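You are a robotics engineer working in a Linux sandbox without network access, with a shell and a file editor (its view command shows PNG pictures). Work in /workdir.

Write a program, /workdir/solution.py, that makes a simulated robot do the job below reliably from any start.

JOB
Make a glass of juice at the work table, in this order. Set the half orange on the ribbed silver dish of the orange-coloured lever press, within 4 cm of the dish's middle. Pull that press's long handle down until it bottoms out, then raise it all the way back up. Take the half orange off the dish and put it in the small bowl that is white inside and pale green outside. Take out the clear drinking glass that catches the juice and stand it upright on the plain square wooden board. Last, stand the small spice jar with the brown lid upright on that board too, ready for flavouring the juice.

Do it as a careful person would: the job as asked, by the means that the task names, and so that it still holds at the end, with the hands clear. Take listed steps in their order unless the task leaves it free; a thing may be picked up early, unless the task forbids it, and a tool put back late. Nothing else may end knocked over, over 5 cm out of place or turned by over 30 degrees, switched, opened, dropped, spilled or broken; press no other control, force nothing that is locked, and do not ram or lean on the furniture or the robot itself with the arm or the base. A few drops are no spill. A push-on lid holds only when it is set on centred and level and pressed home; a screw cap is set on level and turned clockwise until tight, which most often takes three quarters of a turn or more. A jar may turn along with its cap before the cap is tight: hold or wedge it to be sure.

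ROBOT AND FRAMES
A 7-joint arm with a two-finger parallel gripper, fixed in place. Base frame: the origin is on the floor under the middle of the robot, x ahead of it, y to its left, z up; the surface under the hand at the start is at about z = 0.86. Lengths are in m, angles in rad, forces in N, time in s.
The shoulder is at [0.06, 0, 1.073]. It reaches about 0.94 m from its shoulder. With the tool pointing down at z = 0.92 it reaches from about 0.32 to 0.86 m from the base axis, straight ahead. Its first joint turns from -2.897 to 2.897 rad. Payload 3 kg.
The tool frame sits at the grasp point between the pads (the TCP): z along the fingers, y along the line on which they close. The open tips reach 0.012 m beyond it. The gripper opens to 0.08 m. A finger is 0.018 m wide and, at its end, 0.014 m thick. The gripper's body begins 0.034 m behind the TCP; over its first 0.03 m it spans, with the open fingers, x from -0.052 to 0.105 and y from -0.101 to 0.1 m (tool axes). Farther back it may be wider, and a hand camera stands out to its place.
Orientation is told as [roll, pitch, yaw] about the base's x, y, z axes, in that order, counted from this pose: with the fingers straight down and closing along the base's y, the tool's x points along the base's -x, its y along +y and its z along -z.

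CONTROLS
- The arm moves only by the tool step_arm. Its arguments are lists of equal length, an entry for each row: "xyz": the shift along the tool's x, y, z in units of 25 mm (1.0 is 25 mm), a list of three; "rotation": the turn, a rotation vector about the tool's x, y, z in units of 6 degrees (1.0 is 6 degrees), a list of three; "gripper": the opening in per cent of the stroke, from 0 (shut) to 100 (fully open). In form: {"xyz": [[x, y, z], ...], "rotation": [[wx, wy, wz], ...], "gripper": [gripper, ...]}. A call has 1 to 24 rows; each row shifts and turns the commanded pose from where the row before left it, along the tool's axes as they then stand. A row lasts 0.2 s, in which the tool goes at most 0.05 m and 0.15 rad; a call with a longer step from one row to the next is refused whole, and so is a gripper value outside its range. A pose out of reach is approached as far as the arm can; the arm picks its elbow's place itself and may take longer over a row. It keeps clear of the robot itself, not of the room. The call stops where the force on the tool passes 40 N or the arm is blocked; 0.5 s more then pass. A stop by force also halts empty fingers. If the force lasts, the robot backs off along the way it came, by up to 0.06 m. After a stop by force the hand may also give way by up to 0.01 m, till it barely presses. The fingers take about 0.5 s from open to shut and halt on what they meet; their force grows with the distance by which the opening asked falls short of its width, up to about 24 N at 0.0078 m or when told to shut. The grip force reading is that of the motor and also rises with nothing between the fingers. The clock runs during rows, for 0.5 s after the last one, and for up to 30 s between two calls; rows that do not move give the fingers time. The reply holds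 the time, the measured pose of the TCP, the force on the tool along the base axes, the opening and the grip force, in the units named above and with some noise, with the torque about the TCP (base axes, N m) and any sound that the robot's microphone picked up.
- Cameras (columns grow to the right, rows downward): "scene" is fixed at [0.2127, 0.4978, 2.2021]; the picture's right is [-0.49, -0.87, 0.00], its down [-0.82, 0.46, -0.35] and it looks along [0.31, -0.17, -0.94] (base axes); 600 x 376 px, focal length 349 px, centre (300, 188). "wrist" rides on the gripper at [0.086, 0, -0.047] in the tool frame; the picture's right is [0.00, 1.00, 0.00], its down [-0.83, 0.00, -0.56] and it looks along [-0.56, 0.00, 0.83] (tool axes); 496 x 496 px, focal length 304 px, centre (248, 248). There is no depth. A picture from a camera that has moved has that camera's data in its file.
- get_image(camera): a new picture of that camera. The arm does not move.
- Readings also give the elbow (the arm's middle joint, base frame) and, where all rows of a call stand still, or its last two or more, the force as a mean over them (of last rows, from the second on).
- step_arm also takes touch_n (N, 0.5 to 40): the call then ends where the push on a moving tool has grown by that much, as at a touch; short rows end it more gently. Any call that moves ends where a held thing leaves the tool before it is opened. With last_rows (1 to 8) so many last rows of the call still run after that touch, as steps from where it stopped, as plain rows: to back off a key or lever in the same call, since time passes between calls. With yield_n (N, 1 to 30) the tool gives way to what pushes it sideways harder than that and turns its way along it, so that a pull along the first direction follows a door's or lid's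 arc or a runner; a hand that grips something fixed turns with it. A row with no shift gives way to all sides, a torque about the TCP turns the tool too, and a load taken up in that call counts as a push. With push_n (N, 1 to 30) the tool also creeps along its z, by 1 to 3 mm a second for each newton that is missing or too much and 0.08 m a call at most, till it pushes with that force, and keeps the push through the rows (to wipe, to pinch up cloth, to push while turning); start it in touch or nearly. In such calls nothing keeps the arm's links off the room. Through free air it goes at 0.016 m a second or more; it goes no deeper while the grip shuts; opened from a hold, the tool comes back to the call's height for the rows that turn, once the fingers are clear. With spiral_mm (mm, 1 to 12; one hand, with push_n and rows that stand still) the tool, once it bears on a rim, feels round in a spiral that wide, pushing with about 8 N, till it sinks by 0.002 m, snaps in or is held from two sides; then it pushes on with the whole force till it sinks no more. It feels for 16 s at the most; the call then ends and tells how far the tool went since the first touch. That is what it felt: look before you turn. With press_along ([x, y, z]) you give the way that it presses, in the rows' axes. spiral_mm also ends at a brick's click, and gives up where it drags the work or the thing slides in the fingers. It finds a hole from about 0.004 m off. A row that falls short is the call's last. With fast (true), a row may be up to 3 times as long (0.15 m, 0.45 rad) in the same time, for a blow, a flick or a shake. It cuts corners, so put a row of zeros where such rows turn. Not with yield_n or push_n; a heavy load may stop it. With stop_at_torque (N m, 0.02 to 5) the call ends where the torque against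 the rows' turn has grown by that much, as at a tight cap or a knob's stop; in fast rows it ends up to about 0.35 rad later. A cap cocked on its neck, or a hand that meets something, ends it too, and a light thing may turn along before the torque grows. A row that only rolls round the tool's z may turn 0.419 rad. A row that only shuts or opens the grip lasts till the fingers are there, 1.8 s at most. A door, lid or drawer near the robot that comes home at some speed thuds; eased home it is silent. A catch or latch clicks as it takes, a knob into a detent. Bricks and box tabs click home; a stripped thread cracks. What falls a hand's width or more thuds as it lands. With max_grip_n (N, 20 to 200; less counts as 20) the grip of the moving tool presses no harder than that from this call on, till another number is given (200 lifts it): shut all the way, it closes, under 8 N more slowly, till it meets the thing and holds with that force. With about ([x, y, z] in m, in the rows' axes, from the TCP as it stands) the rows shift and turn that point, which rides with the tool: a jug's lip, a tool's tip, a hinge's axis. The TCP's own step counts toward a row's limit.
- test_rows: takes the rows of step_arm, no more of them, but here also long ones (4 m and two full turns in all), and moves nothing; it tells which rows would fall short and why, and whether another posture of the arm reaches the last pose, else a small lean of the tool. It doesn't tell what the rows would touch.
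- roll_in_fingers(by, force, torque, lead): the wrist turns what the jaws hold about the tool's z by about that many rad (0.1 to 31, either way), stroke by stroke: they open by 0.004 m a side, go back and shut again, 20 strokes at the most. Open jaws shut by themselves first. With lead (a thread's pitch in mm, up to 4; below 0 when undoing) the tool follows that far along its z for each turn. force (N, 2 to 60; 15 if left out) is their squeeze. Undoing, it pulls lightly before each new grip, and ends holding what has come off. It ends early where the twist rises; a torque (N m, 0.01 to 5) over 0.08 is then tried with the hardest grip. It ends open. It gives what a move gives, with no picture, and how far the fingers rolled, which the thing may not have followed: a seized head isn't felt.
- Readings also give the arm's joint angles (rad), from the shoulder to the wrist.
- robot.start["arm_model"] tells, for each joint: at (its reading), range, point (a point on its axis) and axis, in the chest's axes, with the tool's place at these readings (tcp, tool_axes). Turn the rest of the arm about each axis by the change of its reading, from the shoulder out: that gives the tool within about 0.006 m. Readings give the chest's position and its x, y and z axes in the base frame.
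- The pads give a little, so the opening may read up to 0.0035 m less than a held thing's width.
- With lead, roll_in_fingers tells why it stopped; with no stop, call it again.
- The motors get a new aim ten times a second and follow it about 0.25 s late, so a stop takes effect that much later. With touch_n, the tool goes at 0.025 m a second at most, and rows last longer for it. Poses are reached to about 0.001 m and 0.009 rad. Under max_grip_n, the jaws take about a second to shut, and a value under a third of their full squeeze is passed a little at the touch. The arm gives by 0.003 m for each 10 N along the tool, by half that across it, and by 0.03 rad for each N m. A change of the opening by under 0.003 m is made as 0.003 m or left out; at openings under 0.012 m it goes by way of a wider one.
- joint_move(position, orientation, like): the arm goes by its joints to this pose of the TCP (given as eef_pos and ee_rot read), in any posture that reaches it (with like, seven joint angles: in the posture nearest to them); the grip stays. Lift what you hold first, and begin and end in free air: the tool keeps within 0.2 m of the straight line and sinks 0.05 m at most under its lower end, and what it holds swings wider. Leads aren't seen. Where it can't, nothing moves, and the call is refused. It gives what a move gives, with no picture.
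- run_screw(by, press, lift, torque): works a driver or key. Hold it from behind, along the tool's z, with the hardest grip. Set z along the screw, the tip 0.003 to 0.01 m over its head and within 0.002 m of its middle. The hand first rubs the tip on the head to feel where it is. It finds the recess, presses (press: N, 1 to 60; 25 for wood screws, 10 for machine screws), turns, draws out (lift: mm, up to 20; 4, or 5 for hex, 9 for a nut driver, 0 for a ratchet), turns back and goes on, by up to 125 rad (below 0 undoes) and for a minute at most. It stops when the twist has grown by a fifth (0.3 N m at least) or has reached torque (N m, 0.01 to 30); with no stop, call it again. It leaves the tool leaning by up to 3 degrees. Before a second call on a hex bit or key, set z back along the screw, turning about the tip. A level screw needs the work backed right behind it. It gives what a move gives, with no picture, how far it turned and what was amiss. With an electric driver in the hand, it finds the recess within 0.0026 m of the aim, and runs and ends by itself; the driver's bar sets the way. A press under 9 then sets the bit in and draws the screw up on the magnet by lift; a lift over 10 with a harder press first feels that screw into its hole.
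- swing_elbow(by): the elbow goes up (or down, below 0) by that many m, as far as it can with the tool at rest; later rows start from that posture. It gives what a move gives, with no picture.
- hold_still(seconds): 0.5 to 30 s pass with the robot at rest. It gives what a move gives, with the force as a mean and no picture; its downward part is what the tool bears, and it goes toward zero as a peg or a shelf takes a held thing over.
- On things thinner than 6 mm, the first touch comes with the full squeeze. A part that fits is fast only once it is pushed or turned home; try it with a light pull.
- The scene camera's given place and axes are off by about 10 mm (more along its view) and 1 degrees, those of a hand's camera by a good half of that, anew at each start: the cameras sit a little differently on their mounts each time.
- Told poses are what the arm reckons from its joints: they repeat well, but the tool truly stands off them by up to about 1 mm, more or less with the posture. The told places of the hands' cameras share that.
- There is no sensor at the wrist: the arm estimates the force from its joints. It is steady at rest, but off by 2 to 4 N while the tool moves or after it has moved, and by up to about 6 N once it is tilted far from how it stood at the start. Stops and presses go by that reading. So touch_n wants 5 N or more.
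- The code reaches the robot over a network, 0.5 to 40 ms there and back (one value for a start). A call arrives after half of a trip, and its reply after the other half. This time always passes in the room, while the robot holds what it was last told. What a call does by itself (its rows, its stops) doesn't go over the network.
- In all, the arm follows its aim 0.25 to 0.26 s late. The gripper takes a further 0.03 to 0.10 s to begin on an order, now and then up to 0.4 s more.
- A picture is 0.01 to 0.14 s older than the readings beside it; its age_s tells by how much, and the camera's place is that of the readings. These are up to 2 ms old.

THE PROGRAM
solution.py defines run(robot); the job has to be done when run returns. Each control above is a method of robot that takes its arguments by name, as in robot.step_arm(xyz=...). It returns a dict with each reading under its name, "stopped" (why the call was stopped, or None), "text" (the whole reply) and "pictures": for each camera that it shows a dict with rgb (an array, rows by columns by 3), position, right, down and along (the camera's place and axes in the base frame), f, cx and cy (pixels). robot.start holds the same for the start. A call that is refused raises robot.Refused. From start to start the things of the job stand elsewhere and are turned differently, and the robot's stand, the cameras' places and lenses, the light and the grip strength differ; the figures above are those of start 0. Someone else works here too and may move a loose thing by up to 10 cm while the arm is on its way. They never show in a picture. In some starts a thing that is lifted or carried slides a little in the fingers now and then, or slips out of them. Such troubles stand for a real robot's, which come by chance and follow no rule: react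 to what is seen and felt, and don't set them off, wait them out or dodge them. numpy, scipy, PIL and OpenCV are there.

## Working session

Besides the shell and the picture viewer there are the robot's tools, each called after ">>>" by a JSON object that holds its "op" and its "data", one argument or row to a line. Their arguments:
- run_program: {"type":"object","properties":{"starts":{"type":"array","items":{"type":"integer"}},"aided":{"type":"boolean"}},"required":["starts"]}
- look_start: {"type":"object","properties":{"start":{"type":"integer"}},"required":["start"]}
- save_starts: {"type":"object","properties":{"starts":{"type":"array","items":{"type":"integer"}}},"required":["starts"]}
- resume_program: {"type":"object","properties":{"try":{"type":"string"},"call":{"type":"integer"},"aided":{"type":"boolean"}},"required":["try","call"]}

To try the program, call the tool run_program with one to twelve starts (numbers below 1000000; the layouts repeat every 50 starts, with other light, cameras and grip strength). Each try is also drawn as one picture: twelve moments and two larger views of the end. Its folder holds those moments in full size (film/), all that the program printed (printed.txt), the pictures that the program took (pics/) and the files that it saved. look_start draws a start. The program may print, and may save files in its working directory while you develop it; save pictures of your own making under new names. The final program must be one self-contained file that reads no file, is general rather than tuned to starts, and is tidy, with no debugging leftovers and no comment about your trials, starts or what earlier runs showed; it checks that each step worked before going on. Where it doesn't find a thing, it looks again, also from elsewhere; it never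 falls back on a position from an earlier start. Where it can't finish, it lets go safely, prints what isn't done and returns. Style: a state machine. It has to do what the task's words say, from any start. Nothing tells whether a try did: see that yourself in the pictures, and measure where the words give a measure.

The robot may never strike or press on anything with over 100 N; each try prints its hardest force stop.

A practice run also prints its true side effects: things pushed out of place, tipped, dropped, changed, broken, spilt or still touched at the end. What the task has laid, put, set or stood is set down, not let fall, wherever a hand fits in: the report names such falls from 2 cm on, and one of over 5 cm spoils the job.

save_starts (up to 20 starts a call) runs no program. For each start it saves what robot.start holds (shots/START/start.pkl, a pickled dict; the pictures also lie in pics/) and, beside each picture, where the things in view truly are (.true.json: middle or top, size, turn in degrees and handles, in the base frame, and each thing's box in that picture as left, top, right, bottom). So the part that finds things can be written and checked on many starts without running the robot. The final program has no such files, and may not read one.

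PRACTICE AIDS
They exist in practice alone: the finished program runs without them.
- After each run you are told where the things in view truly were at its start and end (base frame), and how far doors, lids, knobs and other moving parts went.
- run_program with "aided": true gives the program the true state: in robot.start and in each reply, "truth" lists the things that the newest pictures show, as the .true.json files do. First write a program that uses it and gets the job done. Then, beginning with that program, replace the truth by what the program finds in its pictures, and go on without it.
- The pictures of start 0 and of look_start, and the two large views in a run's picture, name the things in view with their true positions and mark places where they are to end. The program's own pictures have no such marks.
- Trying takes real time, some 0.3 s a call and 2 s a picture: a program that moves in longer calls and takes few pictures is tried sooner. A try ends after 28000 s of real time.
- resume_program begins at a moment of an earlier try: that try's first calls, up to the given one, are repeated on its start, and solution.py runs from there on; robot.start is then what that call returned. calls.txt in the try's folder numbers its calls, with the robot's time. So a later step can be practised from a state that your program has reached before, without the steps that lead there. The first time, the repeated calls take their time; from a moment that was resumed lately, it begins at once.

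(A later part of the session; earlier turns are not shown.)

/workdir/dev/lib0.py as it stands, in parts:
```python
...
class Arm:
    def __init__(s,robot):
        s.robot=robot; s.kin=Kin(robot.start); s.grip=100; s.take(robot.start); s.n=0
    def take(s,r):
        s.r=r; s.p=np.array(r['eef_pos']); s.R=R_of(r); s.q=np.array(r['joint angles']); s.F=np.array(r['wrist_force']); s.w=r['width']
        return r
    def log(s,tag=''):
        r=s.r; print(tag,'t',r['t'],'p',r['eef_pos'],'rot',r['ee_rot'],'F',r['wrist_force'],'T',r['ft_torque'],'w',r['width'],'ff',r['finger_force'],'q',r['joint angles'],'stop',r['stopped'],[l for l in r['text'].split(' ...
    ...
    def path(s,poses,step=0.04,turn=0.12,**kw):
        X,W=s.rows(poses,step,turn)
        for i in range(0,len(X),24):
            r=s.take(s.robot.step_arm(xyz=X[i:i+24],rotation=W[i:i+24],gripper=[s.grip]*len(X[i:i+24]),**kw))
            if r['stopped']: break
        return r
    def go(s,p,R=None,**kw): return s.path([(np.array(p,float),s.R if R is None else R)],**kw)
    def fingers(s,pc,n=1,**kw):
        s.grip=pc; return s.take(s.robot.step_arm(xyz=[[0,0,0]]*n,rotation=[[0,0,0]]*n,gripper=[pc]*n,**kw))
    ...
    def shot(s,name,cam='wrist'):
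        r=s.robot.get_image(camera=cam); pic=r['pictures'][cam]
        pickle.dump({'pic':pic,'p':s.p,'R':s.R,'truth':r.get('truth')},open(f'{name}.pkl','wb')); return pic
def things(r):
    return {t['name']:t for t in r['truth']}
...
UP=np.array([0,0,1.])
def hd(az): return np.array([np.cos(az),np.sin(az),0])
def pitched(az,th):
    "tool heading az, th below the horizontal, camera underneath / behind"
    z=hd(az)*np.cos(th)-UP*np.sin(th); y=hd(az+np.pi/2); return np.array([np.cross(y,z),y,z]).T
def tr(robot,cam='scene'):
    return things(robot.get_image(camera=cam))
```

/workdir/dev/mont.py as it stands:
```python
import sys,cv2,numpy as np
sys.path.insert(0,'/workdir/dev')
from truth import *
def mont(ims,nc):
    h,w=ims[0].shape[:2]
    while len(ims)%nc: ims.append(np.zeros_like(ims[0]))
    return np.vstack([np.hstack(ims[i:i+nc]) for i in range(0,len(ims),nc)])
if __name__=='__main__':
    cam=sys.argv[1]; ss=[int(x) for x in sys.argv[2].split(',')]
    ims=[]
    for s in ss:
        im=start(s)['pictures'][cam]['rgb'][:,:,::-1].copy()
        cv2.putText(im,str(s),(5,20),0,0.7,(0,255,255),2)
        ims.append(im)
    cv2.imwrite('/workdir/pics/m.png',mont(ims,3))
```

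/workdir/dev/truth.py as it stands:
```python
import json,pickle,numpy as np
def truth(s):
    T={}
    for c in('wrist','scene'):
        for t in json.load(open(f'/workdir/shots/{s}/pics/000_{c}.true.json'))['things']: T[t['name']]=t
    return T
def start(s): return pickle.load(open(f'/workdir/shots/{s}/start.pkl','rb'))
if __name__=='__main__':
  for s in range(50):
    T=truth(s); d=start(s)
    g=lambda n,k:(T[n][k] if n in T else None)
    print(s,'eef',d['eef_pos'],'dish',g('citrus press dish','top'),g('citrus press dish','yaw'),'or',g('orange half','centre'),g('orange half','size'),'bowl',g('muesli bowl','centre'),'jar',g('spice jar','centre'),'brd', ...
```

>>> {"op": "run_program", "data": {
  "starts": [1],
  "aided": true
}}

```text
start 1: the program ran to its end; ended at 54 s after 69 calls; force stops 2, the hardest at 44 N; side effects: orange half broken; citrus press lever is still touched; picture: runs/009_start1/film.png
truly, at the start (base frame, m): orange half middle [0.42, 0.16, 0.878], turned 62.0 degrees; citrus press dish top [0.605, 0.33, 1.029], turned -90.0 degrees; citrus press lever middle [0.726, 0.33, 1.212], turned to -0.0 degrees (shut 0.0, open 106.0); muesli bowl middle [0.687, 0.086, 0.89], turned -163.0 degrees; juice glass middle [0.605, 0.33, 0.924], turned 90.0 degrees; fruit board top [0.368, 0.519, 0.871], turned 75.0 degrees; spice jar middle [0.605, -0.027, 0.903], turned 3.0 degrees
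truly, at the end (base frame, m): orange half middle [0.607, 0.331, 1.047], turned 65.0 degrees; citrus press lever middle [0.547, 0.33, 1.098], turned to 99.4 degrees (shut 0.0, open 106.0); muesli bowl middle [0.687, 0.086, 0.89], turned -163.0 degrees; juice glass middle [0.605, 0.33, 0.924], turned 90.0 degrees; fruit board top [0.368, 0.519, 0.871], turned 75.0 degrees; spice jar middle [0.605, -0.027, 0.903], turned 3.0 degrees; citrus press middle [0.55, 0.33, 0.976], turned -90.0 degrees; fruit board middle [0.368, 0.519, 0.866], turned 75.0 degrees; walnut middle [0.578, 0.546, 0.881], turned 90.0 degrees; walnut middle [0.614, 0.544, 0.877], turned 98.0 degrees; walnut middle [0.584, 0.594, 0.88], turned 91.0 degrees; walnut middle [0.623, 0.59, 0.881], turned 90.0 degrees; nut tray middle [0.6, 0.59, 0.87], turned 90.0 degrees
truly, parts that move: citrus press lever turns from 0 (shut) to 106 (open) degrees: -0 at the start, -0 to 99.4 on the way, 99.4 at the end; oat flaker crank turns from 0 (shut) to 360 (open) degrees: 0 at the start, 0 to 0 on the way, 0 at the end; churn crank turns from 0 (shut) to 360 (open) degrees: -0 at the start, -0 to -0 on the way, -0 at the end; nutcracker lever turns from 0 (shut) to 106 (open) degrees: -0 at the start, -0 to -0 on the way, -0 at the end
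ed pose is now the measured one']
{'name': 'citrus press lever', 'centre': [0.547, 0.33, 1.1], 'handles': [[0.454, 0.33, 1.149]], 'moves': 'turns', 'axis': [0.0, -1.0, 0.0], 'pivot': [0.685, 0.33, 1.079], 'now': 98.5, 'shut_open': [0.0, 106.0]}
ph110 t 54.3 p [0.4291, 0.329, 1.177] rot [0.028, -0.384, -0.011] F [2.6, -1.6, 8.0] T [-0.02, 0.37, 0.12] w 0.0 ff 0.0 q [0.372, -0.405, 0.38, 2.29, -0.115, 0.932, 0.806] stop stopped in row 4: the force on the tool passed its limit at 44 N (the readings are from after the stop); the commanded pose is now the measured one ["joints allow a turn about the tool's z of: [1.571, -4.712]", 'stops so far: 2, the hardest at 44 N', 'stopped in row 4: the force on the tool passed its limit at 44 N (the readings are from after the stop); the commanded pose is now the measured one']
{'name': 'citrus press lever', 'centre': [0.547, 0.33, 1.098], 'handles': [[0.453, 0.33, 1.145]], 'moves': 'turns', 'axis': [0.0, -1.0, 0.0], 'pivot': [0.685, 0.33, 1.079], 'now': 99.4, 'shut_open': [0.0, 106.0]}
{'orange half': {'name': 'orange half', 'centre': [0.607, 0.331, 1.047], 'size': [0.074, 0.074, 0.037], 'yaw': 65.0, 'tilt': 0, 'foot_top_z': [1.028, 1.066]}, 'citrus press lever': {'name': 'citrus press lever', 'centre': [0.547, 0.33, 1.098], 'handles': [[0.453, 0.33, 1.145]], 'moves': 'turns', 'axis': [0.0, -1.0, 0.0], 'pivot': [0.685, 0.33, 1.079], 'now': 99.4, 'shut_open': [0.0, 106.0]}, 'muesli bowl': {'name': 'muesli bowl', 'centre': [0.687, 0.086, 0.89], 'size': [0.116, 0.116, 0.061], 'yaw': -163.0, 'tilt': 0, 'foot_top_z': [0.86, 0.921]}, 'juice glass': {'name': 'juice glass', 'centre': [0.605, 0.33, 0.924], 'size': [0.068, 0.065, 0.095], 'yaw': 90.0, 'tilt': 0, 'foot_top_z': [0.876, 0.971]}, 'fruit board': {'name': 'fruit board', 'centre': [0.368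, 0.519, 0.866], 'size': [0.2, 0.19, 0.012], 'yaw': 75.0, 'tilt': 0, 'foot_top_z': [0.86, 0.872]}, 'spice jar': {'name': 'spice jar', 'centre': [0.605, -0.027, 0.903], 'size': [0.044, 0.044, 0.086], 'yaw': 3.0, 'tilt': 0, 'foot_top_z': [0.86, 0.946]}, 'citrus press': {'name': 'citrus press', 'centre': [0.55, 0.33, 0.976], 'size': [0.11, 0.33, 0.233], 'yaw': -90.0, 'tilt': 0, 'foot_top_z': [0.86, 1.093]}, 'walnut': {'name': 'walnut', 'centre': [0.623, 0.59, 0.881], 'size': [0.038, 0.033, 0.031], 'yaw': 90.0, 'tilt': 0, 'foot_top_z': [0.866, 0.897]}, 'nut tray': {'name': 'nut tray', 'centre': [0.6, 0.59, 0.87], 'size': [0.15, 0.11, 0.02], 'yaw': 90.0, 'tilt': 0, 'foot_top_z': [0.86, 0.88]}}
```

```bash
cd /workdir; cat > dev/pl.sh <<'E'
#!/bin/bash
# compact print of a run's log
sed -e 's/\["joints allow[^"]*"/[/' -e "s/{'name': 'citrus press lever'.*'now': \([-0-9.]*\), 'shut_open': \[0.0, 106.0\]}$/   lever \1/" -e 's/(the readings are from.*//' $1/printed.txt | cut -c1-${2:-230}
E
chmod +x dev/pl.sh; dev/pl.sh runs/009_start1; cat > dev/pk.py <<'E'
import sys,pickle,cv2,numpy as np
sys.path.insert(0,'/workdir/dev')
from mont import mont
d=sys.argv[1]; ims=[]
for n in sys.argv[2].split(','):
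    im=pickle.load(open(f'{d}/{n}.pkl','rb'))['pic']['rgb'][:,:,::-1].copy()
    o=np.zeros((496,496,3),np.uint8); im=im[:496,max(0,(im.shape[1]-496)//2):][:,:496]; o[:im.shape[0],:im.shape[1]]=im
    cv2.putText(o,n,(5,20),0,0.7,(0,255,255),2); ims.append(o)
cv2.imwrite('/workdir/pics/m.png',mont(ims,4 if len(ims)>6 else 3))
E
python3 dev/pk.py runs/009_start1 o0,o2,o4,o6,l0,l2,p50,p100
```

```text
above t 2.9 p [0.4204, 0.1599, 0.9807] rot [0.0, -0.344, 0.0] F [0.8, -1.5, 0.0] T [0.09, 0.16, 0.25] w 0.0802 ff 0.0 q [0.328, -0.445, 0.11, 2.889, -0.251, 0.393, 0.654] stop None []
above t 3.9 p [0.4204, 0.1601, 0.9097] rot [-0.003, -0.354, 0.002] F [1.3, -1.3, 0.8] T [0.1, 0.22, 0.17] w 0.0802 ff 0.0 q [0.037, -0.209, 0.337, 2.906, -0.539, 0.122, 0.902] stop None []
down t 5.8 p [0.4194, 0.1607, 0.8767] rot [0.007, -0.349, -0.005] F [0.5, -4.3, 2.7] T [0.36, 0.19, 0.33] w 0.0802 ff 0.1 q [-0.344, -0.066, 0.613, 2.829, -1.077, 0.058, 1.346] stop None []
grip t 7.3 p [0.4191, 0.1604, 0.8763] rot [0.003, -0.349, -0.003] F [1.6, -2.6, 2.7] T [0.24, 0.39, 0.16] w 0.0619 ff 31.0 q [-0.342, -0.065, 0.613, 2.829, -1.075, 0.061, 1.344] stop None ['mean force: [1.31, -3.43, 3.4]', "joints
up t 8.6 p [0.4204, 0.16, 0.9096] rot [0.005, -0.347, -0.004] F [-1.2, -2.3, -0.4] T [0.24, 0.0, 0.01] w 0.0604 ff 33.4 q [0.04, -0.211, 0.34, 2.911, -0.482, 0.119, 0.857] stop None []
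over t 14.7 p [0.605, 0.3308, 1.0693] rot [-0.002, -0.351, 0.002] F [1.3, -2.7, 0.7] T [0.26, 0.17, 0.18] w 0.0604 ff 33.3 q [0.293, 0.143, 0.297, 1.986, -0.346, 0.75, 0.801] stop None []
set t 17.2 p [0.6049, 0.3298, 1.0487] rot [-0.004, -0.351, 0.002] F [0.1, -2.8, 2.4] T [0.27, 0.19, 0.39] w 0.0604 ff 33.5 q [0.295, 0.166, 0.29, 2.012, -0.37, 0.707, 0.824] stop stopped in row 10: the force on the tool changed by
open t 18.1 p [0.6049, 0.3297, 1.0487] rot [-0.004, -0.351, 0.002] F [0.3, -2.7, 1.9] T [0.3, 0.19, 0.4] w 0.0802 ff 0.2 q [0.295, 0.166, 0.29, 2.012, -0.37, 0.707, 0.824] stop None ['mean force: [0.26, -2.68, 1.93]', "joints allo
{'orange half': {'name': 'orange half', 'centre': [0.607, 0.331, 1.047], 'size': [0.074, 0.074, 0.037], 'yaw': 65.0, 'tilt': 0, 'foot_top_z': [1.029, 1.066]}, 'citrus press dish': {'name': 'citrus press dish', 'top': [0.605, 0.33,
away t 20.6 p [0.4845, 0.33, 1.1494] rot [-0.002, -0.351, 0.002] F [2.0, -2.0, -0.7] T [0.26, 0.26, 0.17] w 0.0802 ff 0.1 q [0.353, -0.229, 0.344, 2.192, -0.188, 0.902, 0.794] stop None []
pre t 23.3 p [0.7372, 0.3282, 1.3594] rot [0.009, -1.042, -0.005] F [2.6, -0.6, 1.6] T [0.03, 0.56, 0.17] w 0.0802 ff 0.1 q [0.216, 0.229, 0.337, 1.422, -0.853, 0.691, 0.951] stop None []
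at t 25.2 p [0.7932, 0.3301, 1.3282] rot [0.002, -1.047, 0.0] F [1.8, -1.8, 1.8] T [0.18, 0.51, 0.28] w 0.0802 ff 0.0 q [0.239, 0.414, 0.307, 1.243, -0.895, 0.675, 0.934] stop None []
grip t 26.8 p [0.7934, 0.3287, 1.3273] rot [0.007, -1.047, -0.011] F [-0.4, -4.0, 0.5] T [0.3, 0.33, 0.29] w 0.027 ff 39.2 q [0.239, 0.412, 0.304, 1.246, -0.899, 0.677, 0.944] stop None ['mean force: [0.51, -3.27, 0.22]', "joints 
ph10 t 28.5 p [0.7497, 0.3302, 1.3432] rot [-0.009, -0.983, 0.003] F [2.0, -4.9, 0.8] T [0.35, 0.42, 0.22] w 0.027 ff 38.8 q [0.227, 0.286, 0.339, 1.361, -0.812, 0.745, 0.904] stop None []
   lever 9.6
ph20 t 30.3 p [0.7029, 0.3293, 1.3516] rot [0.0, -0.914, 0.003] F [4.9, -5.7, 2.0] T [0.39, 0.39, 0.35] w 0.027 ff 38.5 q [0.209, 0.155, 0.367, 1.487, -0.702, 0.792, 0.86] stop None []
   lever 19.4
released t 32.0 p [0.7023, 0.331, 1.3506] rot [0.005, -0.906, -0.002] F [1.9, -2.7, 0.9] T [0.29, 0.27, 0.32] w 0.0479 ff 0.1 q [0.209, 0.157, 0.37, 1.482, -0.693, 0.801, 0.859] stop None ['mean force: [2.31, -3.08, 1.02]', "joint
   lever 19.4
regrip t 33.0 p [0.7026, 0.3294, 1.3507] rot [0.011, -0.905, -0.005] F [1.8, -4.3, 1.2] T [0.26, 0.4, 0.28] w 0.027 ff 39.0 q [0.208, 0.155, 0.368, 1.485, -0.689, 0.798, 0.857] stop None ['mean force: [1.84, -3.94, 1.04]', "joints
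ph30 t 34.7 p [0.6559, 0.3301, 1.3512] rot [-0.006, -0.841, 0.004] F [3.3, -3.7, 1.7] T [0.41, 0.3, 0.34] w 0.027 ff 38.9 q [0.211, 0.038, 0.384, 1.593, -0.604, 0.859, 0.834] stop None []
   lever 29.0
ph40 t 36.4 p [0.6088, 0.33, 1.3438] rot [0.0, -0.775, -0.002] F [1.3, -6.4, 5.1] T [0.33, 0.23, 0.44] w 0.027 ff 39.0 q [0.222, -0.077, 0.389, 1.712, -0.508, 0.901, 0.819] stop None []
   lever 38.8
ph50 t 38.2 p [0.5641, 0.3292, 1.3285] rot [0.002, -0.694, 0.002] F [-1.0, -5.9, 8.4] T [0.39, 0.31, 0.38] w 0.027 ff 38.9 q [0.244, -0.178, 0.387, 1.82, -0.405, 0.946, 0.791] stop None []
   lever 48.3
released t 40.4 p [0.5639, 0.3291, 1.3284] rot [0.003, -0.694, 0.002] F [2.2, -2.7, 1.6] T [0.37, 0.47, 0.39] w 0.0483 ff 0.0 q [0.244, -0.18, 0.387, 1.822, -0.405, 0.946, 0.789] stop None ['mean force: [2.1, -2.76, 1.53]', "joint
   lever 94.6
regrip t 41.7 p [0.5641, 0.3295, 1.3287] rot [0.003, -0.694, 0.002] F [2.3, -2.8, 1.7] T [0.34, 0.45, 0.36] w 0.0 ff 27.9 q [0.244, -0.18, 0.387, 1.82, -0.405, 0.946, 0.791] stop None ['mean force: [2.38, -2.73, 1.64]', "joints al
ph60 t 43.4 p [0.5262, 0.3319, 1.2968] rot [-0.008, -0.621, 0.007] F [2.2, -3.0, 0.0] T [0.27, 0.33, 0.26] w 0.0 ff 27.9 q [0.271, -0.251, 0.393, 1.934, -0.344, 0.97, 0.799] stop None []
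   lever 94.6
ph70 t 45.2 p [0.4895, 0.3294, 1.27] rot [0.0, -0.559, -0.004] F [1.1, -2.1, 2.4] T [0.24, 0.3, 0.25] w 0.0 ff 28.1 q [0.3, -0.33, 0.389, 2.047, -0.272, 0.981, 0.806] stop None []
   lever 94.6
ph80 t 47.0 p [0.4597, 0.3302, 1.2339] rot [0.007, -0.489, 0.0] F [2.0, -1.5, 0.0] T [0.29, 0.28, 0.37] w 0.0 ff 28.0 q [0.335, -0.377, 0.386, 2.152, -0.208, 0.972, 0.805] stop None []
   lever 94.6
released t 48.7 p [0.4598, 0.3303, 1.2339] rot [0.005, -0.488, 0.002] F [2.1, -1.5, 0.0] T [0.3, 0.28, 0.36] w 0.0475 ff 0.1 q [0.335, -0.377, 0.386, 2.152, -0.208, 0.974, 0.805] stop None ['mean force: [2.13, -1.56, 0.0]', "joint
   lever 94.6
regrip t 49.6 p [0.4598, 0.3303, 1.2339] rot [0.005, -0.488, 0.002] F [2.2, -1.6, 0.0] T [0.3, 0.3, 0.39] w 0.0 ff 30.8 q [0.335, -0.377, 0.386, 2.152, -0.208, 0.974, 0.805] stop None ['mean force: [2.12, -1.58, -0.01]', "joints a
ph90 t 51.4 p [0.4379, 0.3303, 1.196] rot [-0.003, -0.426, -0.003] F [6.8, -0.6, 8.9] T [0.22, 0.39, 0.24] w 0.0 ff 30.1 q [0.356, -0.394, 0.394, 2.238, -0.169, 0.965, 0.824] stop None []
   lever 95.0
ph100 t 53.0 p [0.4312, 0.3293, 1.1809] rot [0.018, -0.4, -0.005] F [3.5, -1.9, 8.1] T [-0.15, 0.38, 0.1] w 0.0008 ff 2.2 q [0.368, -0.403, 0.386, 2.279, -0.134, 0.935, 0.813] stop stopped in row 6: the force on the tool passed it
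   lever 98.5
ph110 t 54.3 p [0.4291, 0.329, 1.177] rot [0.028, -0.384, -0.011] F [2.6, -1.6, 8.0] T [-0.02, 0.37, 0.12] w 0.0 ff 0.0 q [0.372, -0.405, 0.38, 2.29, -0.115, 0.932, 0.806] stop stopped in row 4: the force on the tool passed its li
   lever 99.4
{'orange half': {'name': 'orange half', 'centre': [0.607, 0.331, 1.047], 'size': [0.074, 0.074, 0.037], 'yaw': 65.0, 'tilt': 0, 'foot_top_z': [1.028, 1.066]}, 'citrus press lever': {'name': 'citrus press lever', 'centre': [0.547, 
```

View /workdir/pics/m.png

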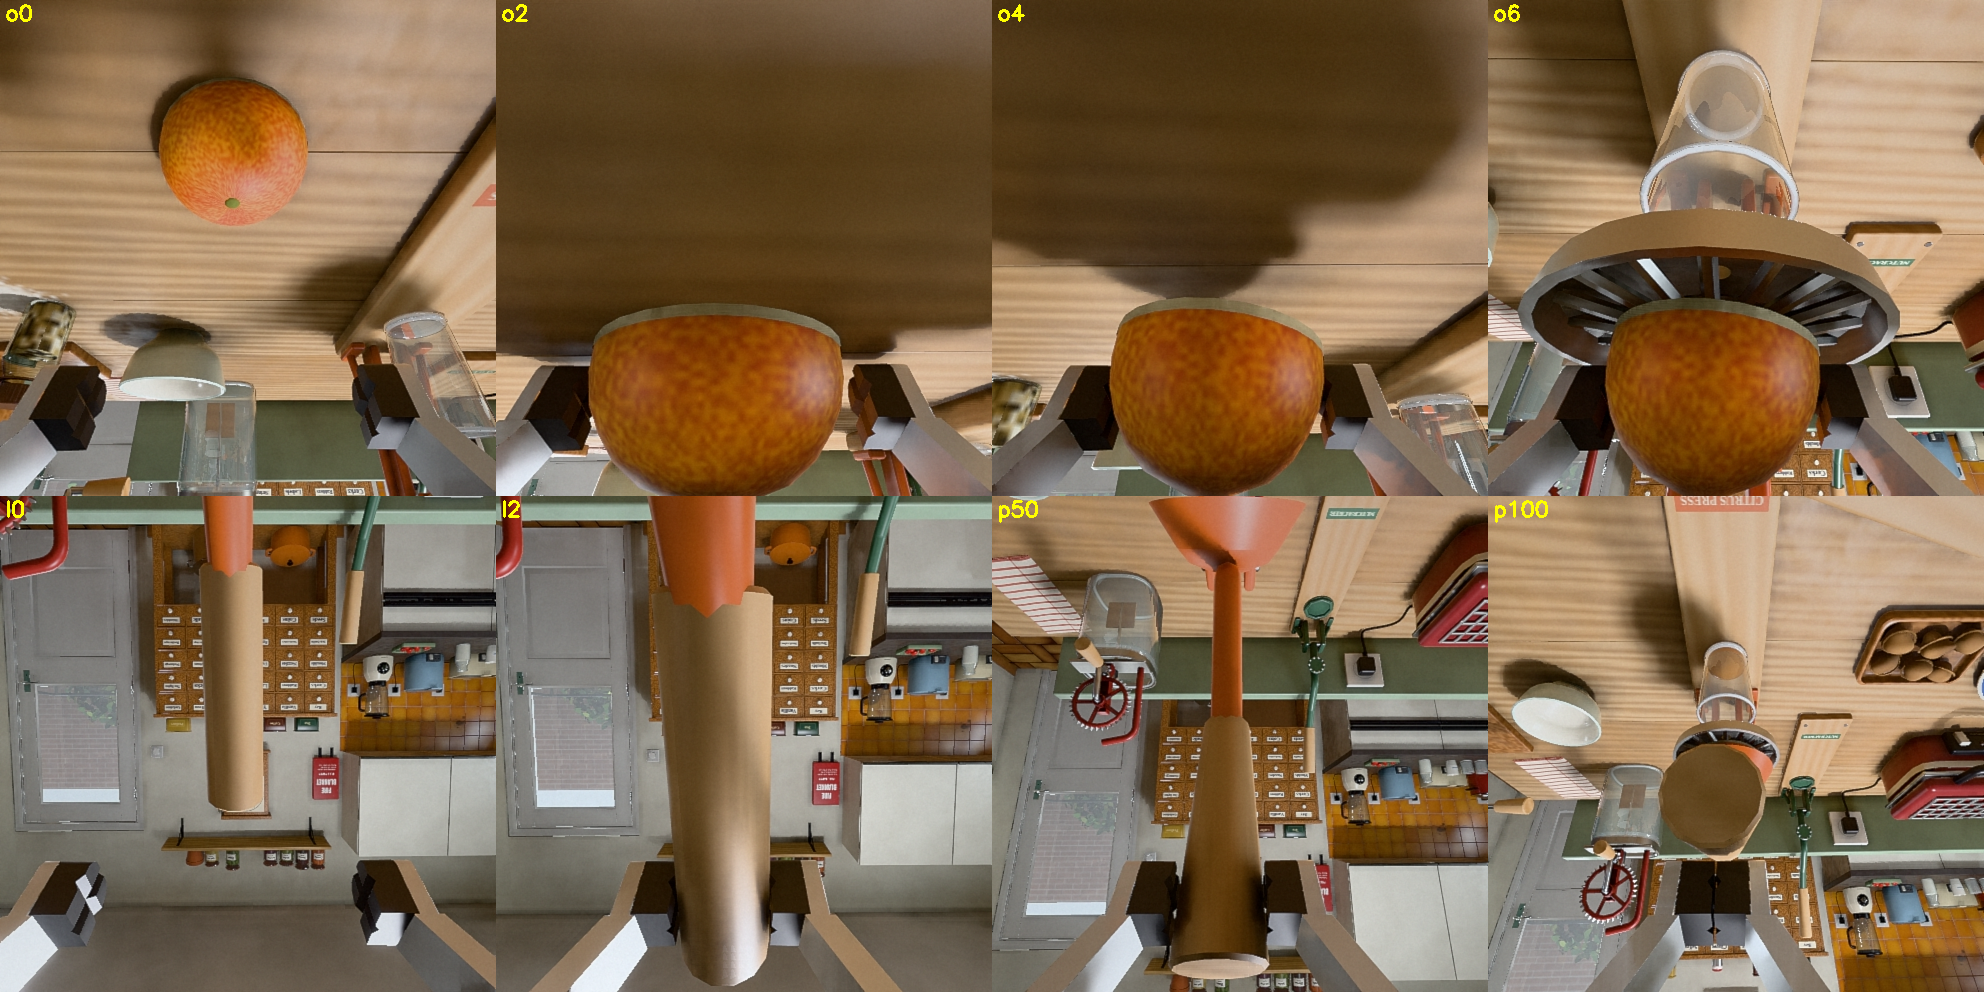

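```bash
cd /workdir; cat runs/009_start1/calls.txt | tr '\n' ';'; cat > solution.py <<'E'
def run(robot):
    print(robot.start['text'])
E
```

```text
1 2.9 s step_arm;2 3.0 s get_image;3 3.9 s step_arm;4 3.9 s get_image;5 5.8 s step_arm;6 5.8 s get_image;7 7.3 s step_arm;8 7.3 s get_image;9 8.6 s step_arm;10 8.6 s get_image;11 13.9 s step_arm;12 14.7 s step_arm;13 14.7 s get_image;14 14.7 s get_image;15 17.2 s step_arm;16 17.2 s get_image;17 18.1 s step_arm;18 18.1 s get_image;19 20.6 s step_arm;20 20.6 s get_image;21 23.3 s step_arm;22 23.3 s get_image;23 25.2 s step_arm;24 25.2 s get_image;25 26.8 s step_arm;26 26.8 s get_image;27 28.5 s step_arm;28 28.5 s get_image;29 28.5 s get_image;30 30.3 s step_arm;31 30.3 s get_image;32 30.3 s get_image;33 32.0 s step_arm;34 32.0 s get_image;35 33.0 s step_arm;36 34.7 s step_arm;37 34.7 s get_image;38 34.7 s get_image;39 36.4 s step_arm;40 36.5 s get_image;41 36.5 s get_image;42 38.2 s step_arm;43 38.2 s get_image;44 38.2 s get_image;45 40.4 s step_arm;46 40.4 s get_image;47 41.7 s step_arm;48 43.4 s step_arm;49 43.5 s get_image;50 43.5 s get_image;51 45.2 s step_arm;52 45.2 s get_image;53 45.2 s get_image;54 47.0 s step_arm;55 47.0 s get_image;56 47.0 s get_image;57 48.7 s step_arm;58 48.7 s get_image;59 49.6 s step_arm;60 51.4 s step_arm;61 51.4 s get_image;62 51.4 s get_image;63 53.0 s step_arm;64 53.0 s get_image;65 53.0 s get_image;66 54.3 s step_arm;67 54.3 s get_image;68 54.3 s get_image;69 54.3 s get_image;
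```

>>> {"op": "resume_program", "data": {
  "try": "runs/009_start1",
  "call": 22
}}

```text
start 1: the program ran to its end; ended at 23 s after 0 calls; force stops 0; side effects: orange half broken; picture: runs/010_start1/film.png
truly, at the start (base frame, m): orange half middle [0.42, 0.16, 0.878], turned 62.0 degrees; citrus press dish top [0.605, 0.33, 1.029], turned -90.0 degrees; citrus press lever middle [0.726, 0.33, 1.212], turned to -0.0 degrees (shut 0.0, open 106.0); muesli bowl middle [0.687, 0.086, 0.89], turned -163.0 degrees; juice glass middle [0.605, 0.33, 0.924], turned 90.0 degrees; fruit board top [0.368, 0.519, 0.871], turned 75.0 degrees; spice jar middle [0.605, -0.027, 0.903], turned 3.0 degrees
truly, at the end (base frame, m): orange half middle [0.607, 0.331, 1.047], turned 65.0 degrees; citrus press lever middle [0.726, 0.33, 1.212], turned to -0.0 degrees (shut 0.0, open 106.0); muesli bowl middle [0.687, 0.086, 0.89], turned -163.0 degrees; fruit board top [0.368, 0.519, 0.871], turned 75.0 degrees; spice jar middle [0.605, -0.027, 0.903], turned 3.0 degrees; churn crank middle [0.895, 0.12, 1.09], turned to -0.0 degrees (shut 0.0, open 360.0)
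truly, parts that move: citrus press lever turns from 0 (shut) to 106 (open) degrees: -0 at the start, -0 to -0 on the way, -0 at the end; oat flaker crank turns from 0 (shut) to 360 (open) degrees: 0 at the start, 0 to 0 on the way, 0 at the end; churn crank turns from 0 (shut) to 360 (open) degrees: -0 at the start, -0 to -0 on the way, -0 at the end
taken
```

```bash
cd /workdir; cat > dev/e4.py <<'E'
D2R=np.pi/180
def run(robot):
    a=Arm(robot)
    T=things(robot.start); D=np.array(T['citrus press dish']['top']); az=(T['citrus press dish']['yaw']+90)*D2R; A=hd(az)
    O=np.array(T['orange half']['centre']); O[2]=0.86
    w={0.42:0.070,0.488:0.068,0.425:0.066,0.48:0.064,0.462:0.062}[round(O[0],3)]
    R=pitched(az,70*D2R)
    a.go(O+UP*0.05,R)
    a.go(O+UP*0.0165,R,step=0.005,touch_n=8)
    for x in np.arange(0.076,w-1e-6,-0.002):
        pass
    a.fingers(w/0.0008); print('ask',w,'w',a.w,a.r['finger_force'])
    a.go(O+UP*0.05,R,step=0.01); print('up',a.w,a.r['finger_force'])
    a.path([(np.r_[O[:2],1.08],R),(D-A*0.10+UP*0.045,R),(D+UP*0.04,R)],step=0.02); print('over',a.w,a.r['finger_force'],a.r['stopped']); a.shot('o5')
    print(tr(robot,'wrist').get('orange half'),a.p)
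    a.go(D+UP*0.012,R,step=0.003,touch_n=6); print(a.p,a.F)
    a.fingers(100)
    a.path([(a.p+UP*0.03-A*0.01,R),(D-A*0.12+UP*0.12,R)],step=0.02)
E
cat dev/lib0.py dev/e4.py > solution.py
```

```text
(no output)
```

>>> {"op": "run_program", "data": {
  "starts": [1,3,4,6,14],
  "aided": true
}}

```text
start 1: the program ran to its end; ended at 19 s after 11 calls; force stops 0; side effects: none; picture: runs/011_start1/film.png
truly, at the start (base frame, m): orange half middle [0.42, 0.16, 0.878], turned 62.0 degrees; citrus press dish top [0.605, 0.33, 1.029], turned -90.0 degrees; citrus press lever middle [0.726, 0.33, 1.212], turned to -0.0 degrees (shut 0.0, open 106.0); muesli bowl middle [0.687, 0.086, 0.89], turned -163.0 degrees; juice glass middle [0.605, 0.33, 0.924], turned 90.0 degrees; fruit board top [0.368, 0.519, 0.871], turned 75.0 degrees; spice jar middle [0.605, -0.027, 0.903], turned 3.0 degrees
truly, at the end (base frame, m): orange half middle [0.477, 0.171, 0.878], turned 62.0 degrees; citrus press dish top [0.605, 0.329, 1.029], turned -90.0 degrees; citrus press lever middle [0.726, 0.329, 1.212], turned to -0.0 degrees (shut 0.0, open 106.0); muesli bowl middle [0.687, 0.086, 0.89], turned -163.0 degrees; juice glass middle [0.605, 0.33, 0.924], turned 90.0 degrees; fruit board top [0.368, 0.519, 0.871], turned 75.0 degrees; spice jar middle [0.605, -0.027, 0.903], turned 3.0 degrees; citrus press middle [0.55, 0.33, 0.976], turned -90.0 degrees; walnut middle [0.578, 0.546, 0.881], turned 90.0 degrees; fruit board middle [0.368, 0.519, 0.866], turned 75.0 degrees; walnut middle [0.614, 0.544, 0.877], turned 98.0 degrees; walnut middle [0.584, 0.594, 0.88], turned 91.0 degrees; walnut middle [0.623, 0.59, 0.881], turned 90.0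 degrees; nut tray middle [0.6, 0.59, 0.87], turned 90.0 degrees; walnut middle [0.578, 0.634, 0.88], turned 90.0 degrees; walnut middle [0.631, 0.628, 0.878], turned 80.0 degrees
truly, parts that move: citrus press lever turns from 0 (shut) to 106 (open) degrees: -0 at the start, -0 to -0 on the way, -0 at the end; oat flaker crank turns from 0 (shut) to 360 (open) degrees: 0 at the start, 0 to 0 on the way, 0 at the end; churn crank turns from 0 (shut) to 360 (open) degrees: -0 at the start, -0 to -0 on the way, -0 at the end
ask 0.07 w 0.0699 0.1
up 0.0699 0.0
over 0.0699 0.0 None
{'name': 'orange half', 'centre': [0.477, 0.171, 0.878], 'size': [0.074, 0.074, 0.037], 'yaw': 62.0, 'tilt': 0, 'foot_top_z': [0.86, 0.897]} [0.6058 0.3293 1.0701]
[0.6047 0.33   1.0435] [ 1.5 -2.5  5.2]

start 3: the program ran to its end; ended at 18 s after 10 calls; force stops 0; side effects: none; picture: runs/011_start3/film.png
truly, at the start (base frame, m): orange half middle [0.488, 0.192, 0.878], turned -93.0 degrees; citrus press dish top [0.655, 0.33, 1.029], turned -90.0 degrees; citrus press lever middle [0.776, 0.33, 1.212], turned to -0.0 degrees (shut 0.0, open 106.0); muesli bowl middle [0.852, 0.214, 0.89], turned -18.0 degrees; juice glass middle [0.655, 0.33, 0.924], turned 90.0 degrees; fruit board top [0.43, 0.632, 0.871], turned -177.0 degrees; spice jar middle [0.427, -0.17, 0.903], turned -141.0 degrees
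truly, at the end (base frame, m): orange half middle [0.655, 0.33, 1.047], turned -93.0 degrees; citrus press dish top [0.655, 0.33, 1.029], turned -90.0 degrees; citrus press lever middle [0.776, 0.33, 1.212], turned to -0.0 degrees (shut 0.0, open 106.0); muesli bowl middle [0.852, 0.214, 0.89], turned -18.0 degrees; juice glass middle [0.655, 0.33, 0.924], turned 90.0 degrees; fruit board top [0.43, 0.632, 0.871], turned -177.0 degrees; spice jar middle [0.427, -0.17, 0.903], turned -141.0 degrees; citrus press middle [0.6, 0.33, 0.976], turned -90.0 degrees; walnut middle [0.628, 0.546, 0.881], turned 90.0 degrees; walnut middle [0.664, 0.544, 0.877], turned 98.0 degrees; walnut middle [0.633, 0.595, 0.88], turned 91.0 degrees; walnut middle [0.673, 0.59, 0.881], turned 90.0 degrees; nut tray middle [0.65, 0.59, 0.87], turned 90.0 degrees; walnut middle [0.628, 0.634, 0.88], turned 90.0 degrees; fruit board middle [0.43, 0.632, 0.866], turned -177.0 degrees; walnut middle [0.681, 0.629, 0.878], turned 80.0 degrees
truly, parts that move: citrus press lever turns from 0 (shut) to 106 (open) degrees: -0 at the start, -0 to -0 on the way, -0 at the end; oat flaker crank turns from 0 (shut) to 360 (open) degrees: 0 at the start, 0 to 0 on the way, 0 at the end; churn crank turns from 0 (shut) to 360 (open) degrees: -0 at the start, -0 to -0 on the way, -0 at the end
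ask 0.068 w 0.0698 7.7
up 0.0698 8.2
over 0.0698 7.9 None
{'name': 'orange half', 'centre': [0.656, 0.329, 1.07], 'size': [0.074, 0.074, 0.037], 'yaw': -93.0, 'tilt': 0, 'foot_top_z': [1.051, 1.089]} [0.6561 0.3297 1.0691]
[0.6553 0.3305 1.0461] [-0.5  1.2 -0.5]

start 4: the program ran to its end; ended at 19 s after 10 calls; force stops 0; side effects: none; picture: runs/011_start4/film.png
truly, at the start (base frame, m): orange half middle [0.425, 0.136, 0.878], turned -108.0 degrees; citrus press dish top [0.605, 0.28, 1.029], turned -90.0 degrees; citrus press lever middle [0.726, 0.28, 1.212], turned to -0.0 degrees (shut 0.0, open 106.0); muesli bowl middle [0.745, 0.108, 0.89], turned -126.0 degrees; juice glass middle [0.605, 0.28, 0.924], turned 90.0 degrees; fruit board top [0.345, 0.499, 0.871], turned -53.0 degrees; spice jar middle [0.452, 0.035, 0.903], turned -128.0 degrees
truly, at the end (base frame, m): orange half middle [0.605, 0.28, 1.047], turned -108.0 degrees; citrus press dish top [0.605, 0.28, 1.029], turned -90.0 degrees; citrus press lever middle [0.726, 0.28, 1.212], turned to -0.0 degrees (shut 0.0, open 106.0); muesli bowl middle [0.745, 0.108, 0.89], turned -126.0 degrees; juice glass middle [0.605, 0.28, 0.924], turned 90.0 degrees; fruit board top [0.345, 0.499, 0.871], turned -53.0 degrees; citrus press middle [0.55, 0.28, 0.976], turned -90.0 degrees; lid middle [0.452, 0.035, 0.942], turned -128.0 degrees; walnut middle [0.578, 0.496, 0.881], turned 90.0 degrees; walnut middle [0.614, 0.494, 0.877], turned 98.0 degrees; fruit board middle [0.345, 0.499, 0.866], turned -53.0 degrees; walnut middle [0.584, 0.544, 0.88], turned 91.0 degrees; walnut middle [0.623, 0.54, 0.881], turned 90.0 degrees; nut tray middle [0.6, 0.54,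 0.87], turned 90.0 degrees; walnut middle [0.578, 0.584, 0.88], turned 90.0 degrees; walnut middle [0.631, 0.578, 0.878], turned 80.0 degrees
truly, parts that move: citrus press lever turns from 0 (shut) to 106 (open) degrees: -0 at the start, -0 to -0 on the way, -0 at the end; oat flaker crank turns from 0 (shut) to 360 (open) degrees: 0 at the start, 0 to 0 on the way, 0 at the end; churn crank turns from 0 (shut) to 360 (open) degrees: -0 at the start, -0 to -0 on the way, -0 at the end
ask 0.066 w 0.0688 11.7
up 0.0688 10.9
over 0.0688 11.5 None
{'name': 'orange half', 'centre': [0.605, 0.281, 1.07], 'size': [0.074, 0.074, 0.037], 'yaw': -108.0, 'tilt': 0, 'foot_top_z': [1.051, 1.088]} [0.6053 0.2816 1.0685]
[0.6051 0.28   1.0456] [-0.2  0.1 -0.5]

start 6: the program ran to its end; ended at 19 s after 10 calls; force stops 0; side effects: none; picture: runs/011_start6/film.png
truly, at the start (base frame, m): orange half middle [0.48, 0.136, 0.878], turned -178.0 degrees; citrus press dish top [0.655, 0.28, 1.029], turned -90.0 degrees; citrus press lever middle [0.776, 0.28, 1.212], turned to -0.0 degrees (shut 0.0, open 106.0); muesli bowl middle [0.766, 0.116, 0.89], turned 22.0 degrees; juice glass middle [0.655, 0.28, 0.924], turned 90.0 degrees; fruit board top [0.393, 0.673, 0.871], turned 108.0 degrees; spice jar middle [0.542, -0.134, 0.903], turned 156.0 degrees
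truly, at the end (base frame, m): orange half middle [0.657, 0.28, 1.047], turned -176.0 degrees; citrus press dish top [0.655, 0.28, 1.029], turned -90.0 degrees; citrus press lever middle [0.776, 0.28, 1.212], turned to -0.0 degrees (shut 0.0, open 106.0); muesli bowl middle [0.766, 0.116, 0.89], turned 22.0 degrees; juice glass middle [0.655, 0.28, 0.924], turned 90.0 degrees; fruit board top [0.393, 0.673, 0.871], turned 108.0 degrees; spice jar middle [0.542, -0.134, 0.903], turned 156.0 degrees; citrus press middle [0.6, 0.28, 0.976], turned -90.0 degrees; walnut middle [0.628, 0.496, 0.881], turned 90.0 degrees; walnut middle [0.664, 0.494, 0.877], turned 98.0 degrees; walnut middle [0.634, 0.544, 0.88], turned 91.0 degrees; walnut middle [0.673, 0.54, 0.881], turned 90.0 degrees; nut tray middle [0.65, 0.54, 0.87], turned 90.0 degrees; walnut middle [0.628, 0.584, 0.88], turned 90.0 degrees; walnut middle [0.681, 0.578, 0.878], turned 80.0 degrees
truly, parts that move: citrus press lever turns from 0 (shut) to 106 (open) degrees: -0 at the start, -0 to -0 on the way, -0 at the end; oat flaker crank turns from 0 (shut) to 360 (open) degrees: 0 at the start, 0 to 0 on the way, 0 at the end; churn crank turns from 0 (shut) to 360 (open) degrees: -0 at the start, -0 to -0 on the way, -0 at the end
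ask 0.064 w 0.0672 24.8
up 0.0672 25.2
over 0.0663 17.7 None
{'name': 'orange half', 'centre': [0.657, 0.28, 1.067], 'size': [0.074, 0.074, 0.037], 'yaw': -176.0, 'tilt': 2, 'foot_top_z': [1.047, 1.087]} [0.6561 0.28   1.069 ]
[0.6557 0.2798 1.0493] [-0.4  0.8  1. ]

start 14: the program ran to its end; ended at 23 s after 11 calls; force stops 0; side effects: none; picture: runs/011_start14/film.png
truly, at the start (base frame, m): orange half middle [0.462, 0.163, 0.878], turned -42.0 degrees; citrus press dish top [0.655, 0.33, 1.029], turned -90.0 degrees; citrus press lever middle [0.776, 0.33, 1.212], turned to -0.0 degrees (shut 0.0, open 106.0); muesli bowl middle [0.606, 0.163, 0.89], turned -6.0 degrees; juice glass middle [0.655, 0.33, 0.924], turned 90.0 degrees; fruit board top [0.43, 0.776, 0.871], turned -65.0 degrees; spice jar middle [0.492, 0.016, 0.903], turned -98.0 degrees
truly, at the end (base frame, m): citrus press dish top [0.65, 0.329, 1.029], turned -90.0 degrees; citrus press lever middle [0.772, 0.329, 1.212], turned to -0.0 degrees (shut 0.0, open 106.0); muesli bowl middle [0.606, 0.163, 0.89], turned -6.0 degrees; juice glass middle [0.65, 0.329, 0.924], turned 90.0 degrees; fruit board top [0.43, 0.776, 0.871], turned -65.0 degrees; citrus press middle [0.595, 0.329, 0.976], turned -90.0 degrees; walnut middle [0.628, 0.546, 0.881], turned 90.0 degrees; walnut middle [0.664, 0.544, 0.877], turned 98.0 degrees; walnut middle [0.633, 0.595, 0.88], turned 91.0 degrees; walnut middle [0.673, 0.59, 0.881], turned 90.0 degrees; nut tray middle [0.65, 0.59, 0.87], turned 90.0 degrees; walnut middle [0.628, 0.634, 0.88], turned 90.0 degrees; walnut middle [0.681, 0.629, 0.878], turned 80.0 degrees
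truly, parts that move: citrus press lever turns from 0 (shut) to 106 (open) degrees: -0 at the start, -0 to -0 on the way, -0 at the end; oat flaker crank turns from 0 (shut) to 360 (open) degrees: 0 at the start, 0 to 0 on the way, 0 at the end; churn crank turns from 0 (shut) to 360 (open) degrees: -0 at the start, -0 to -0 on the way, -0 at the end
ask 0.062 w 0.062 0.0
up 0.062 0.2
over 0.062 0.1 None
{'name': 'orange half', 'centre': [0.491, 0.096, 0.878], 'size': [0.074, 0.074, 0.037], 'yaw': -42.0, 'tilt': 0, 'foot_top_z': [0.86, 0.897]} [0.6537 0.3301 1.0693]
[0.6563 0.3304 1.0409] [-1.   0.9  1.7]
```

```bash
cd /workdir; cat > dev/e5.py <<'E'
D2R=np.pi/180
def run(robot):
    print(robot.start.keys())
    a=Arm(robot)
    T=tr(robot,'wrist'); D=np.array(T['citrus press dish']['top']); az=(T['citrus press dish']['yaw']+90)*D2R; A=hd(az)
    PV=D+A*0.08+UP*0.05
    def H(phi,s): 
        v=np.array([0.103+0.276*s,0.218+0.961*s]); c,sn=np.cos(phi),np.sin(phi)
        return PV+A*(c*v[0]-sn*v[1])+UP*(sn*v[0]+c*v[1])
    def lev():
        t=things(a.r); return t['citrus press lever']['now'],t['citrus press lever']['pivot'],t.get('orange half',{}).get('centre')
    s=0.03; th=lambda ph:(25+ph*0.45)*D2R
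    def pose(ph):
        R=pitched(az,th(ph)); return H(ph*D2R,s)-R[:,2]*0.003,R
    R=pose(0)[1]
    a.path([(H(0,s)-A*0.22,pitched(az,45*D2R)),(H(0,s)-R[:,2]*0.07,R)]); a.log('pre'); a.shot('l0')
    a.go(*pose(0),step=0.01); a.log('at')
    a.fingers(0); a.log('grip'); a.shot('l2')
    for ph in list(range(15,91,15))+list(range(92,113,2)):
        ps=[pose(x) for x in (np.arange(ph-12,ph+1,3) if ph<=90 else [ph])]
        a.path(ps,step=0.02 if ph<=90 else 0.003); a.log(f'ph{ph}'); print('   ',lev())
        if ph in(45,90,100,106): a.shot(f'p{ph}')
        if a.r['stopped']: break
    a.shot('pe'); a.shot('se','scene')
    a.take(robot.hold_still(seconds=2)); a.log('hold'); print('   ',lev())
    for ph in list(range(100,-1,-10))+[-2,-4]:
        a.path([pose(ph+(5 if ph>=0 else 1)),pose(ph)],step=0.02); a.log(f'ph{ph}'); print('   ',lev())
    a.shot('ue')
    a.fingers(100); a.go(a.p-a.R[:,2]*0.08); print(lev())
    a.go(D-A*0.15+UP*0.12,pitched(az,70*D2R)); a.shot('end')
E
sed -i "s/s.kin=Kin(robot.start);/s.kin=Kin(robot.start) if 'arm_model' in robot.start else None;/" dev/lib0.py
cat dev/lib0.py dev/e5.py > solution.py
```

```text
(no output)
```

>>> {"op": "resume_program", "data": {
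  "try": "runs/011_start3",
  "call": 10,
  "aided": true
}}

```text
start 3: the program ran to its end; ended at 56 s after 32 calls; force stops 0; side effects: none; picture: runs/012_start3/film.png
truly, at the start (base frame, m): orange half middle [0.488, 0.192, 0.878], turned -93.0 degrees; citrus press dish top [0.655, 0.33, 1.029], turned -90.0 degrees; citrus press lever middle [0.776, 0.33, 1.212], turned to -0.0 degrees (shut 0.0, open 106.0); muesli bowl middle [0.852, 0.214, 0.89], turned -18.0 degrees; juice glass middle [0.655, 0.33, 0.924], turned 90.0 degrees; fruit board top [0.43, 0.632, 0.871], turned -177.0 degrees; spice jar middle [0.427, -0.17, 0.903], turned -141.0 degrees
truly, at the end (base frame, m): orange half middle [0.679, 0.326, 1.047], turned -92.0 degrees; citrus press dish top [0.678, 0.326, 1.029], turned -88.0 degrees; citrus press lever middle [0.79, 0.331, 1.215], turned to 4.0 degrees (shut 0.0, open 106.0); muesli bowl middle [0.852, 0.214, 0.89], turned -18.0 degrees; juice glass middle [0.679, 0.326, 0.924], turned 92.0 degrees; fruit board top [0.43, 0.632, 0.871], turned -177.0 degrees; spice jar middle [0.427, -0.17, 0.903], turned -141.0 degrees; citrus press middle [0.623, 0.324, 0.976], turned -88.0 degrees; walnut middle [0.628, 0.546, 0.881], turned 90.0 degrees; walnut middle [0.664, 0.544, 0.877], turned 98.0 degrees; walnut middle [0.633, 0.595, 0.88], turned 91.0 degrees; walnut middle [0.673, 0.59, 0.881], turned 90.0 degrees; nut tray middle [0.65, 0.59, 0.87], turned 90.0 degrees; fruit board middle [0.43, 0.632, 0.866], turned -177.0 degrees; walnut middle [0.628, 0.634, 0.88], turned 90.0 degrees; walnut middle [0.681, 0.629, 0.878], turned 80.0 degrees
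truly, parts that move: citrus press lever turns from 0 (shut) to 106 (open) degrees: -0 at the start, -0 to 94.7 on the way, 4 at the end; oat flaker crank turns from 0 (shut) to 360 (open) degrees: 0 at the start, 0 to 0 on the way, 0 at the end; churn crank turns from 0 (shut) to 360 (open) degrees: -0 at the start, -0 to -0 on the way, -0 at the end; nutcracker lever turns from 0 (shut) to 106 (open) degrees: -0 at the start, -0 to -0 on the way, -0 at the end
9], [0.673, 0.331, 1.047])
ph50 t 42.5 p [0.6156, 0.3294, 1.3249] rot [-0.002, -0.742, 0.0] F [-1.0, 0.8, -2.1] T [0.07, -0.02, 0.05] w 0.0 ff 28.4 q [0.147, -0.058, 0.456, 1.723, -0.489, 0.894, 0.808] stop None ["joints allow a turn about the tool's z of: [1.222, -4.363]"]
    (48.3, [0.753, 0.332, 1.079], [0.673, 0.331, 1.047])
ph40 t 43.8 p [0.6595, 0.3306, 1.3416] rot [-0.009, -0.82, 0.003] F [-1.0, 0.2, -0.3] T [0.25, -0.03, 0.14] w 0.0 ff 28.2 q [0.147, 0.056, 0.452, 1.592, -0.604, 0.867, 0.836] stop None ["joints allow a turn about the tool's z of: [1.222, -4.363]"]
    (38.1, [0.753, 0.332, 1.079], [0.673, 0.331, 1.047])
ph30 t 45.1 p [0.705, 0.3303, 1.3508] rot [0.012, -0.895, -0.003] F [-0.5, 0.8, -1.2] T [0.04, 0.03, 0.09] w 0.0 ff 28.2 q [0.154, 0.171, 0.433, 1.466, -0.693, 0.813, 0.85] stop None ["joints allow a turn about the tool's z of: [1.222, -4.538]"]
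    (28.2, [0.753, 0.332, 1.079], [0.673, 0.331, 1.047])
ph20 t 46.4 p [0.7527, 0.3308, 1.3502] rot [-0.011, -0.983, 0.005] F [0.0, 1.0, -0.6] T [0.38, 0.3, -0.05] w 0.0 ff 28.3 q [0.19, 0.307, 0.393, 1.323, -0.826, 0.773, 0.892] stop None ["joints allow a turn about the tool's z of: [1.222, -4.538]"]
    (18.1, [0.753, 0.332, 1.079], [0.673, 0.331, 1.047])
ph10 t 47.7 p [0.7994, 0.3293, 1.3438] rot [-0.002, -1.058, 0.003] F [-0.2, 1.2, -0.9] T [0.2, 0.3, -0.03] w 0.0 ff 28.1 q [0.218, 0.447, 0.349, 1.168, -0.901, 0.71, 0.901] stop None ["joints allow a turn about the tool's z of: [1.222, -4.538]"]
    (8.1, [0.753, 0.332, 1.079], [0.673, 0.331, 1.047])
ph0 t 49.0 p [0.8407, 0.3313, 1.3291] rot [0.014, -1.136, -0.009] F [-7.4, 1.4, 1.7] T [0.15, 0.16, -0.05] w 0.0 ff 28.3 q [0.257, 0.595, 0.297, 1.005, -0.974, 0.644, 0.93] stop None ["joints allow a turn about the tool's z of: [1.222, -4.538]"]
    (-0.0, [0.755, 0.332, 1.079], [0.674, 0.331, 1.048])
ph-2 t 50.0 p [0.853, 0.3298, 1.3231] rot [0.003, -1.154, -0.003] F [-7.2, 0.3, 2.0] T [0.2, 0.06, 0.03] w 0.0 ff 28.4 q [0.267, 0.644, 0.281, 0.948, -0.988, 0.634, 0.929] stop None ["joints allow a turn about the tool's z of: [1.222, -4.538]"]
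    (-0.0, [0.762, 0.331, 1.08], [0.68, 0.328, 1.051])
ph-4 t 50.9 p [0.8595, 0.3301, 1.319] rot [-0.01, -1.167, 0.01] F [-6.8, -0.3, 1.8] T [0.23, 0.15, -0.02] w 0.0 ff 27.7 q [0.274, 0.674, 0.271, 0.915, -1.0, 0.623, 0.929] stop None ["joints allow a turn about the tool's z of: [1.222, -4.538]"]
    (-0.0, [0.765, 0.331, 1.08], [0.684, 0.328, 1.053])
(4.0, [0.758, 0.329, 1.079], [0.679, 0.326, 1.047])
```

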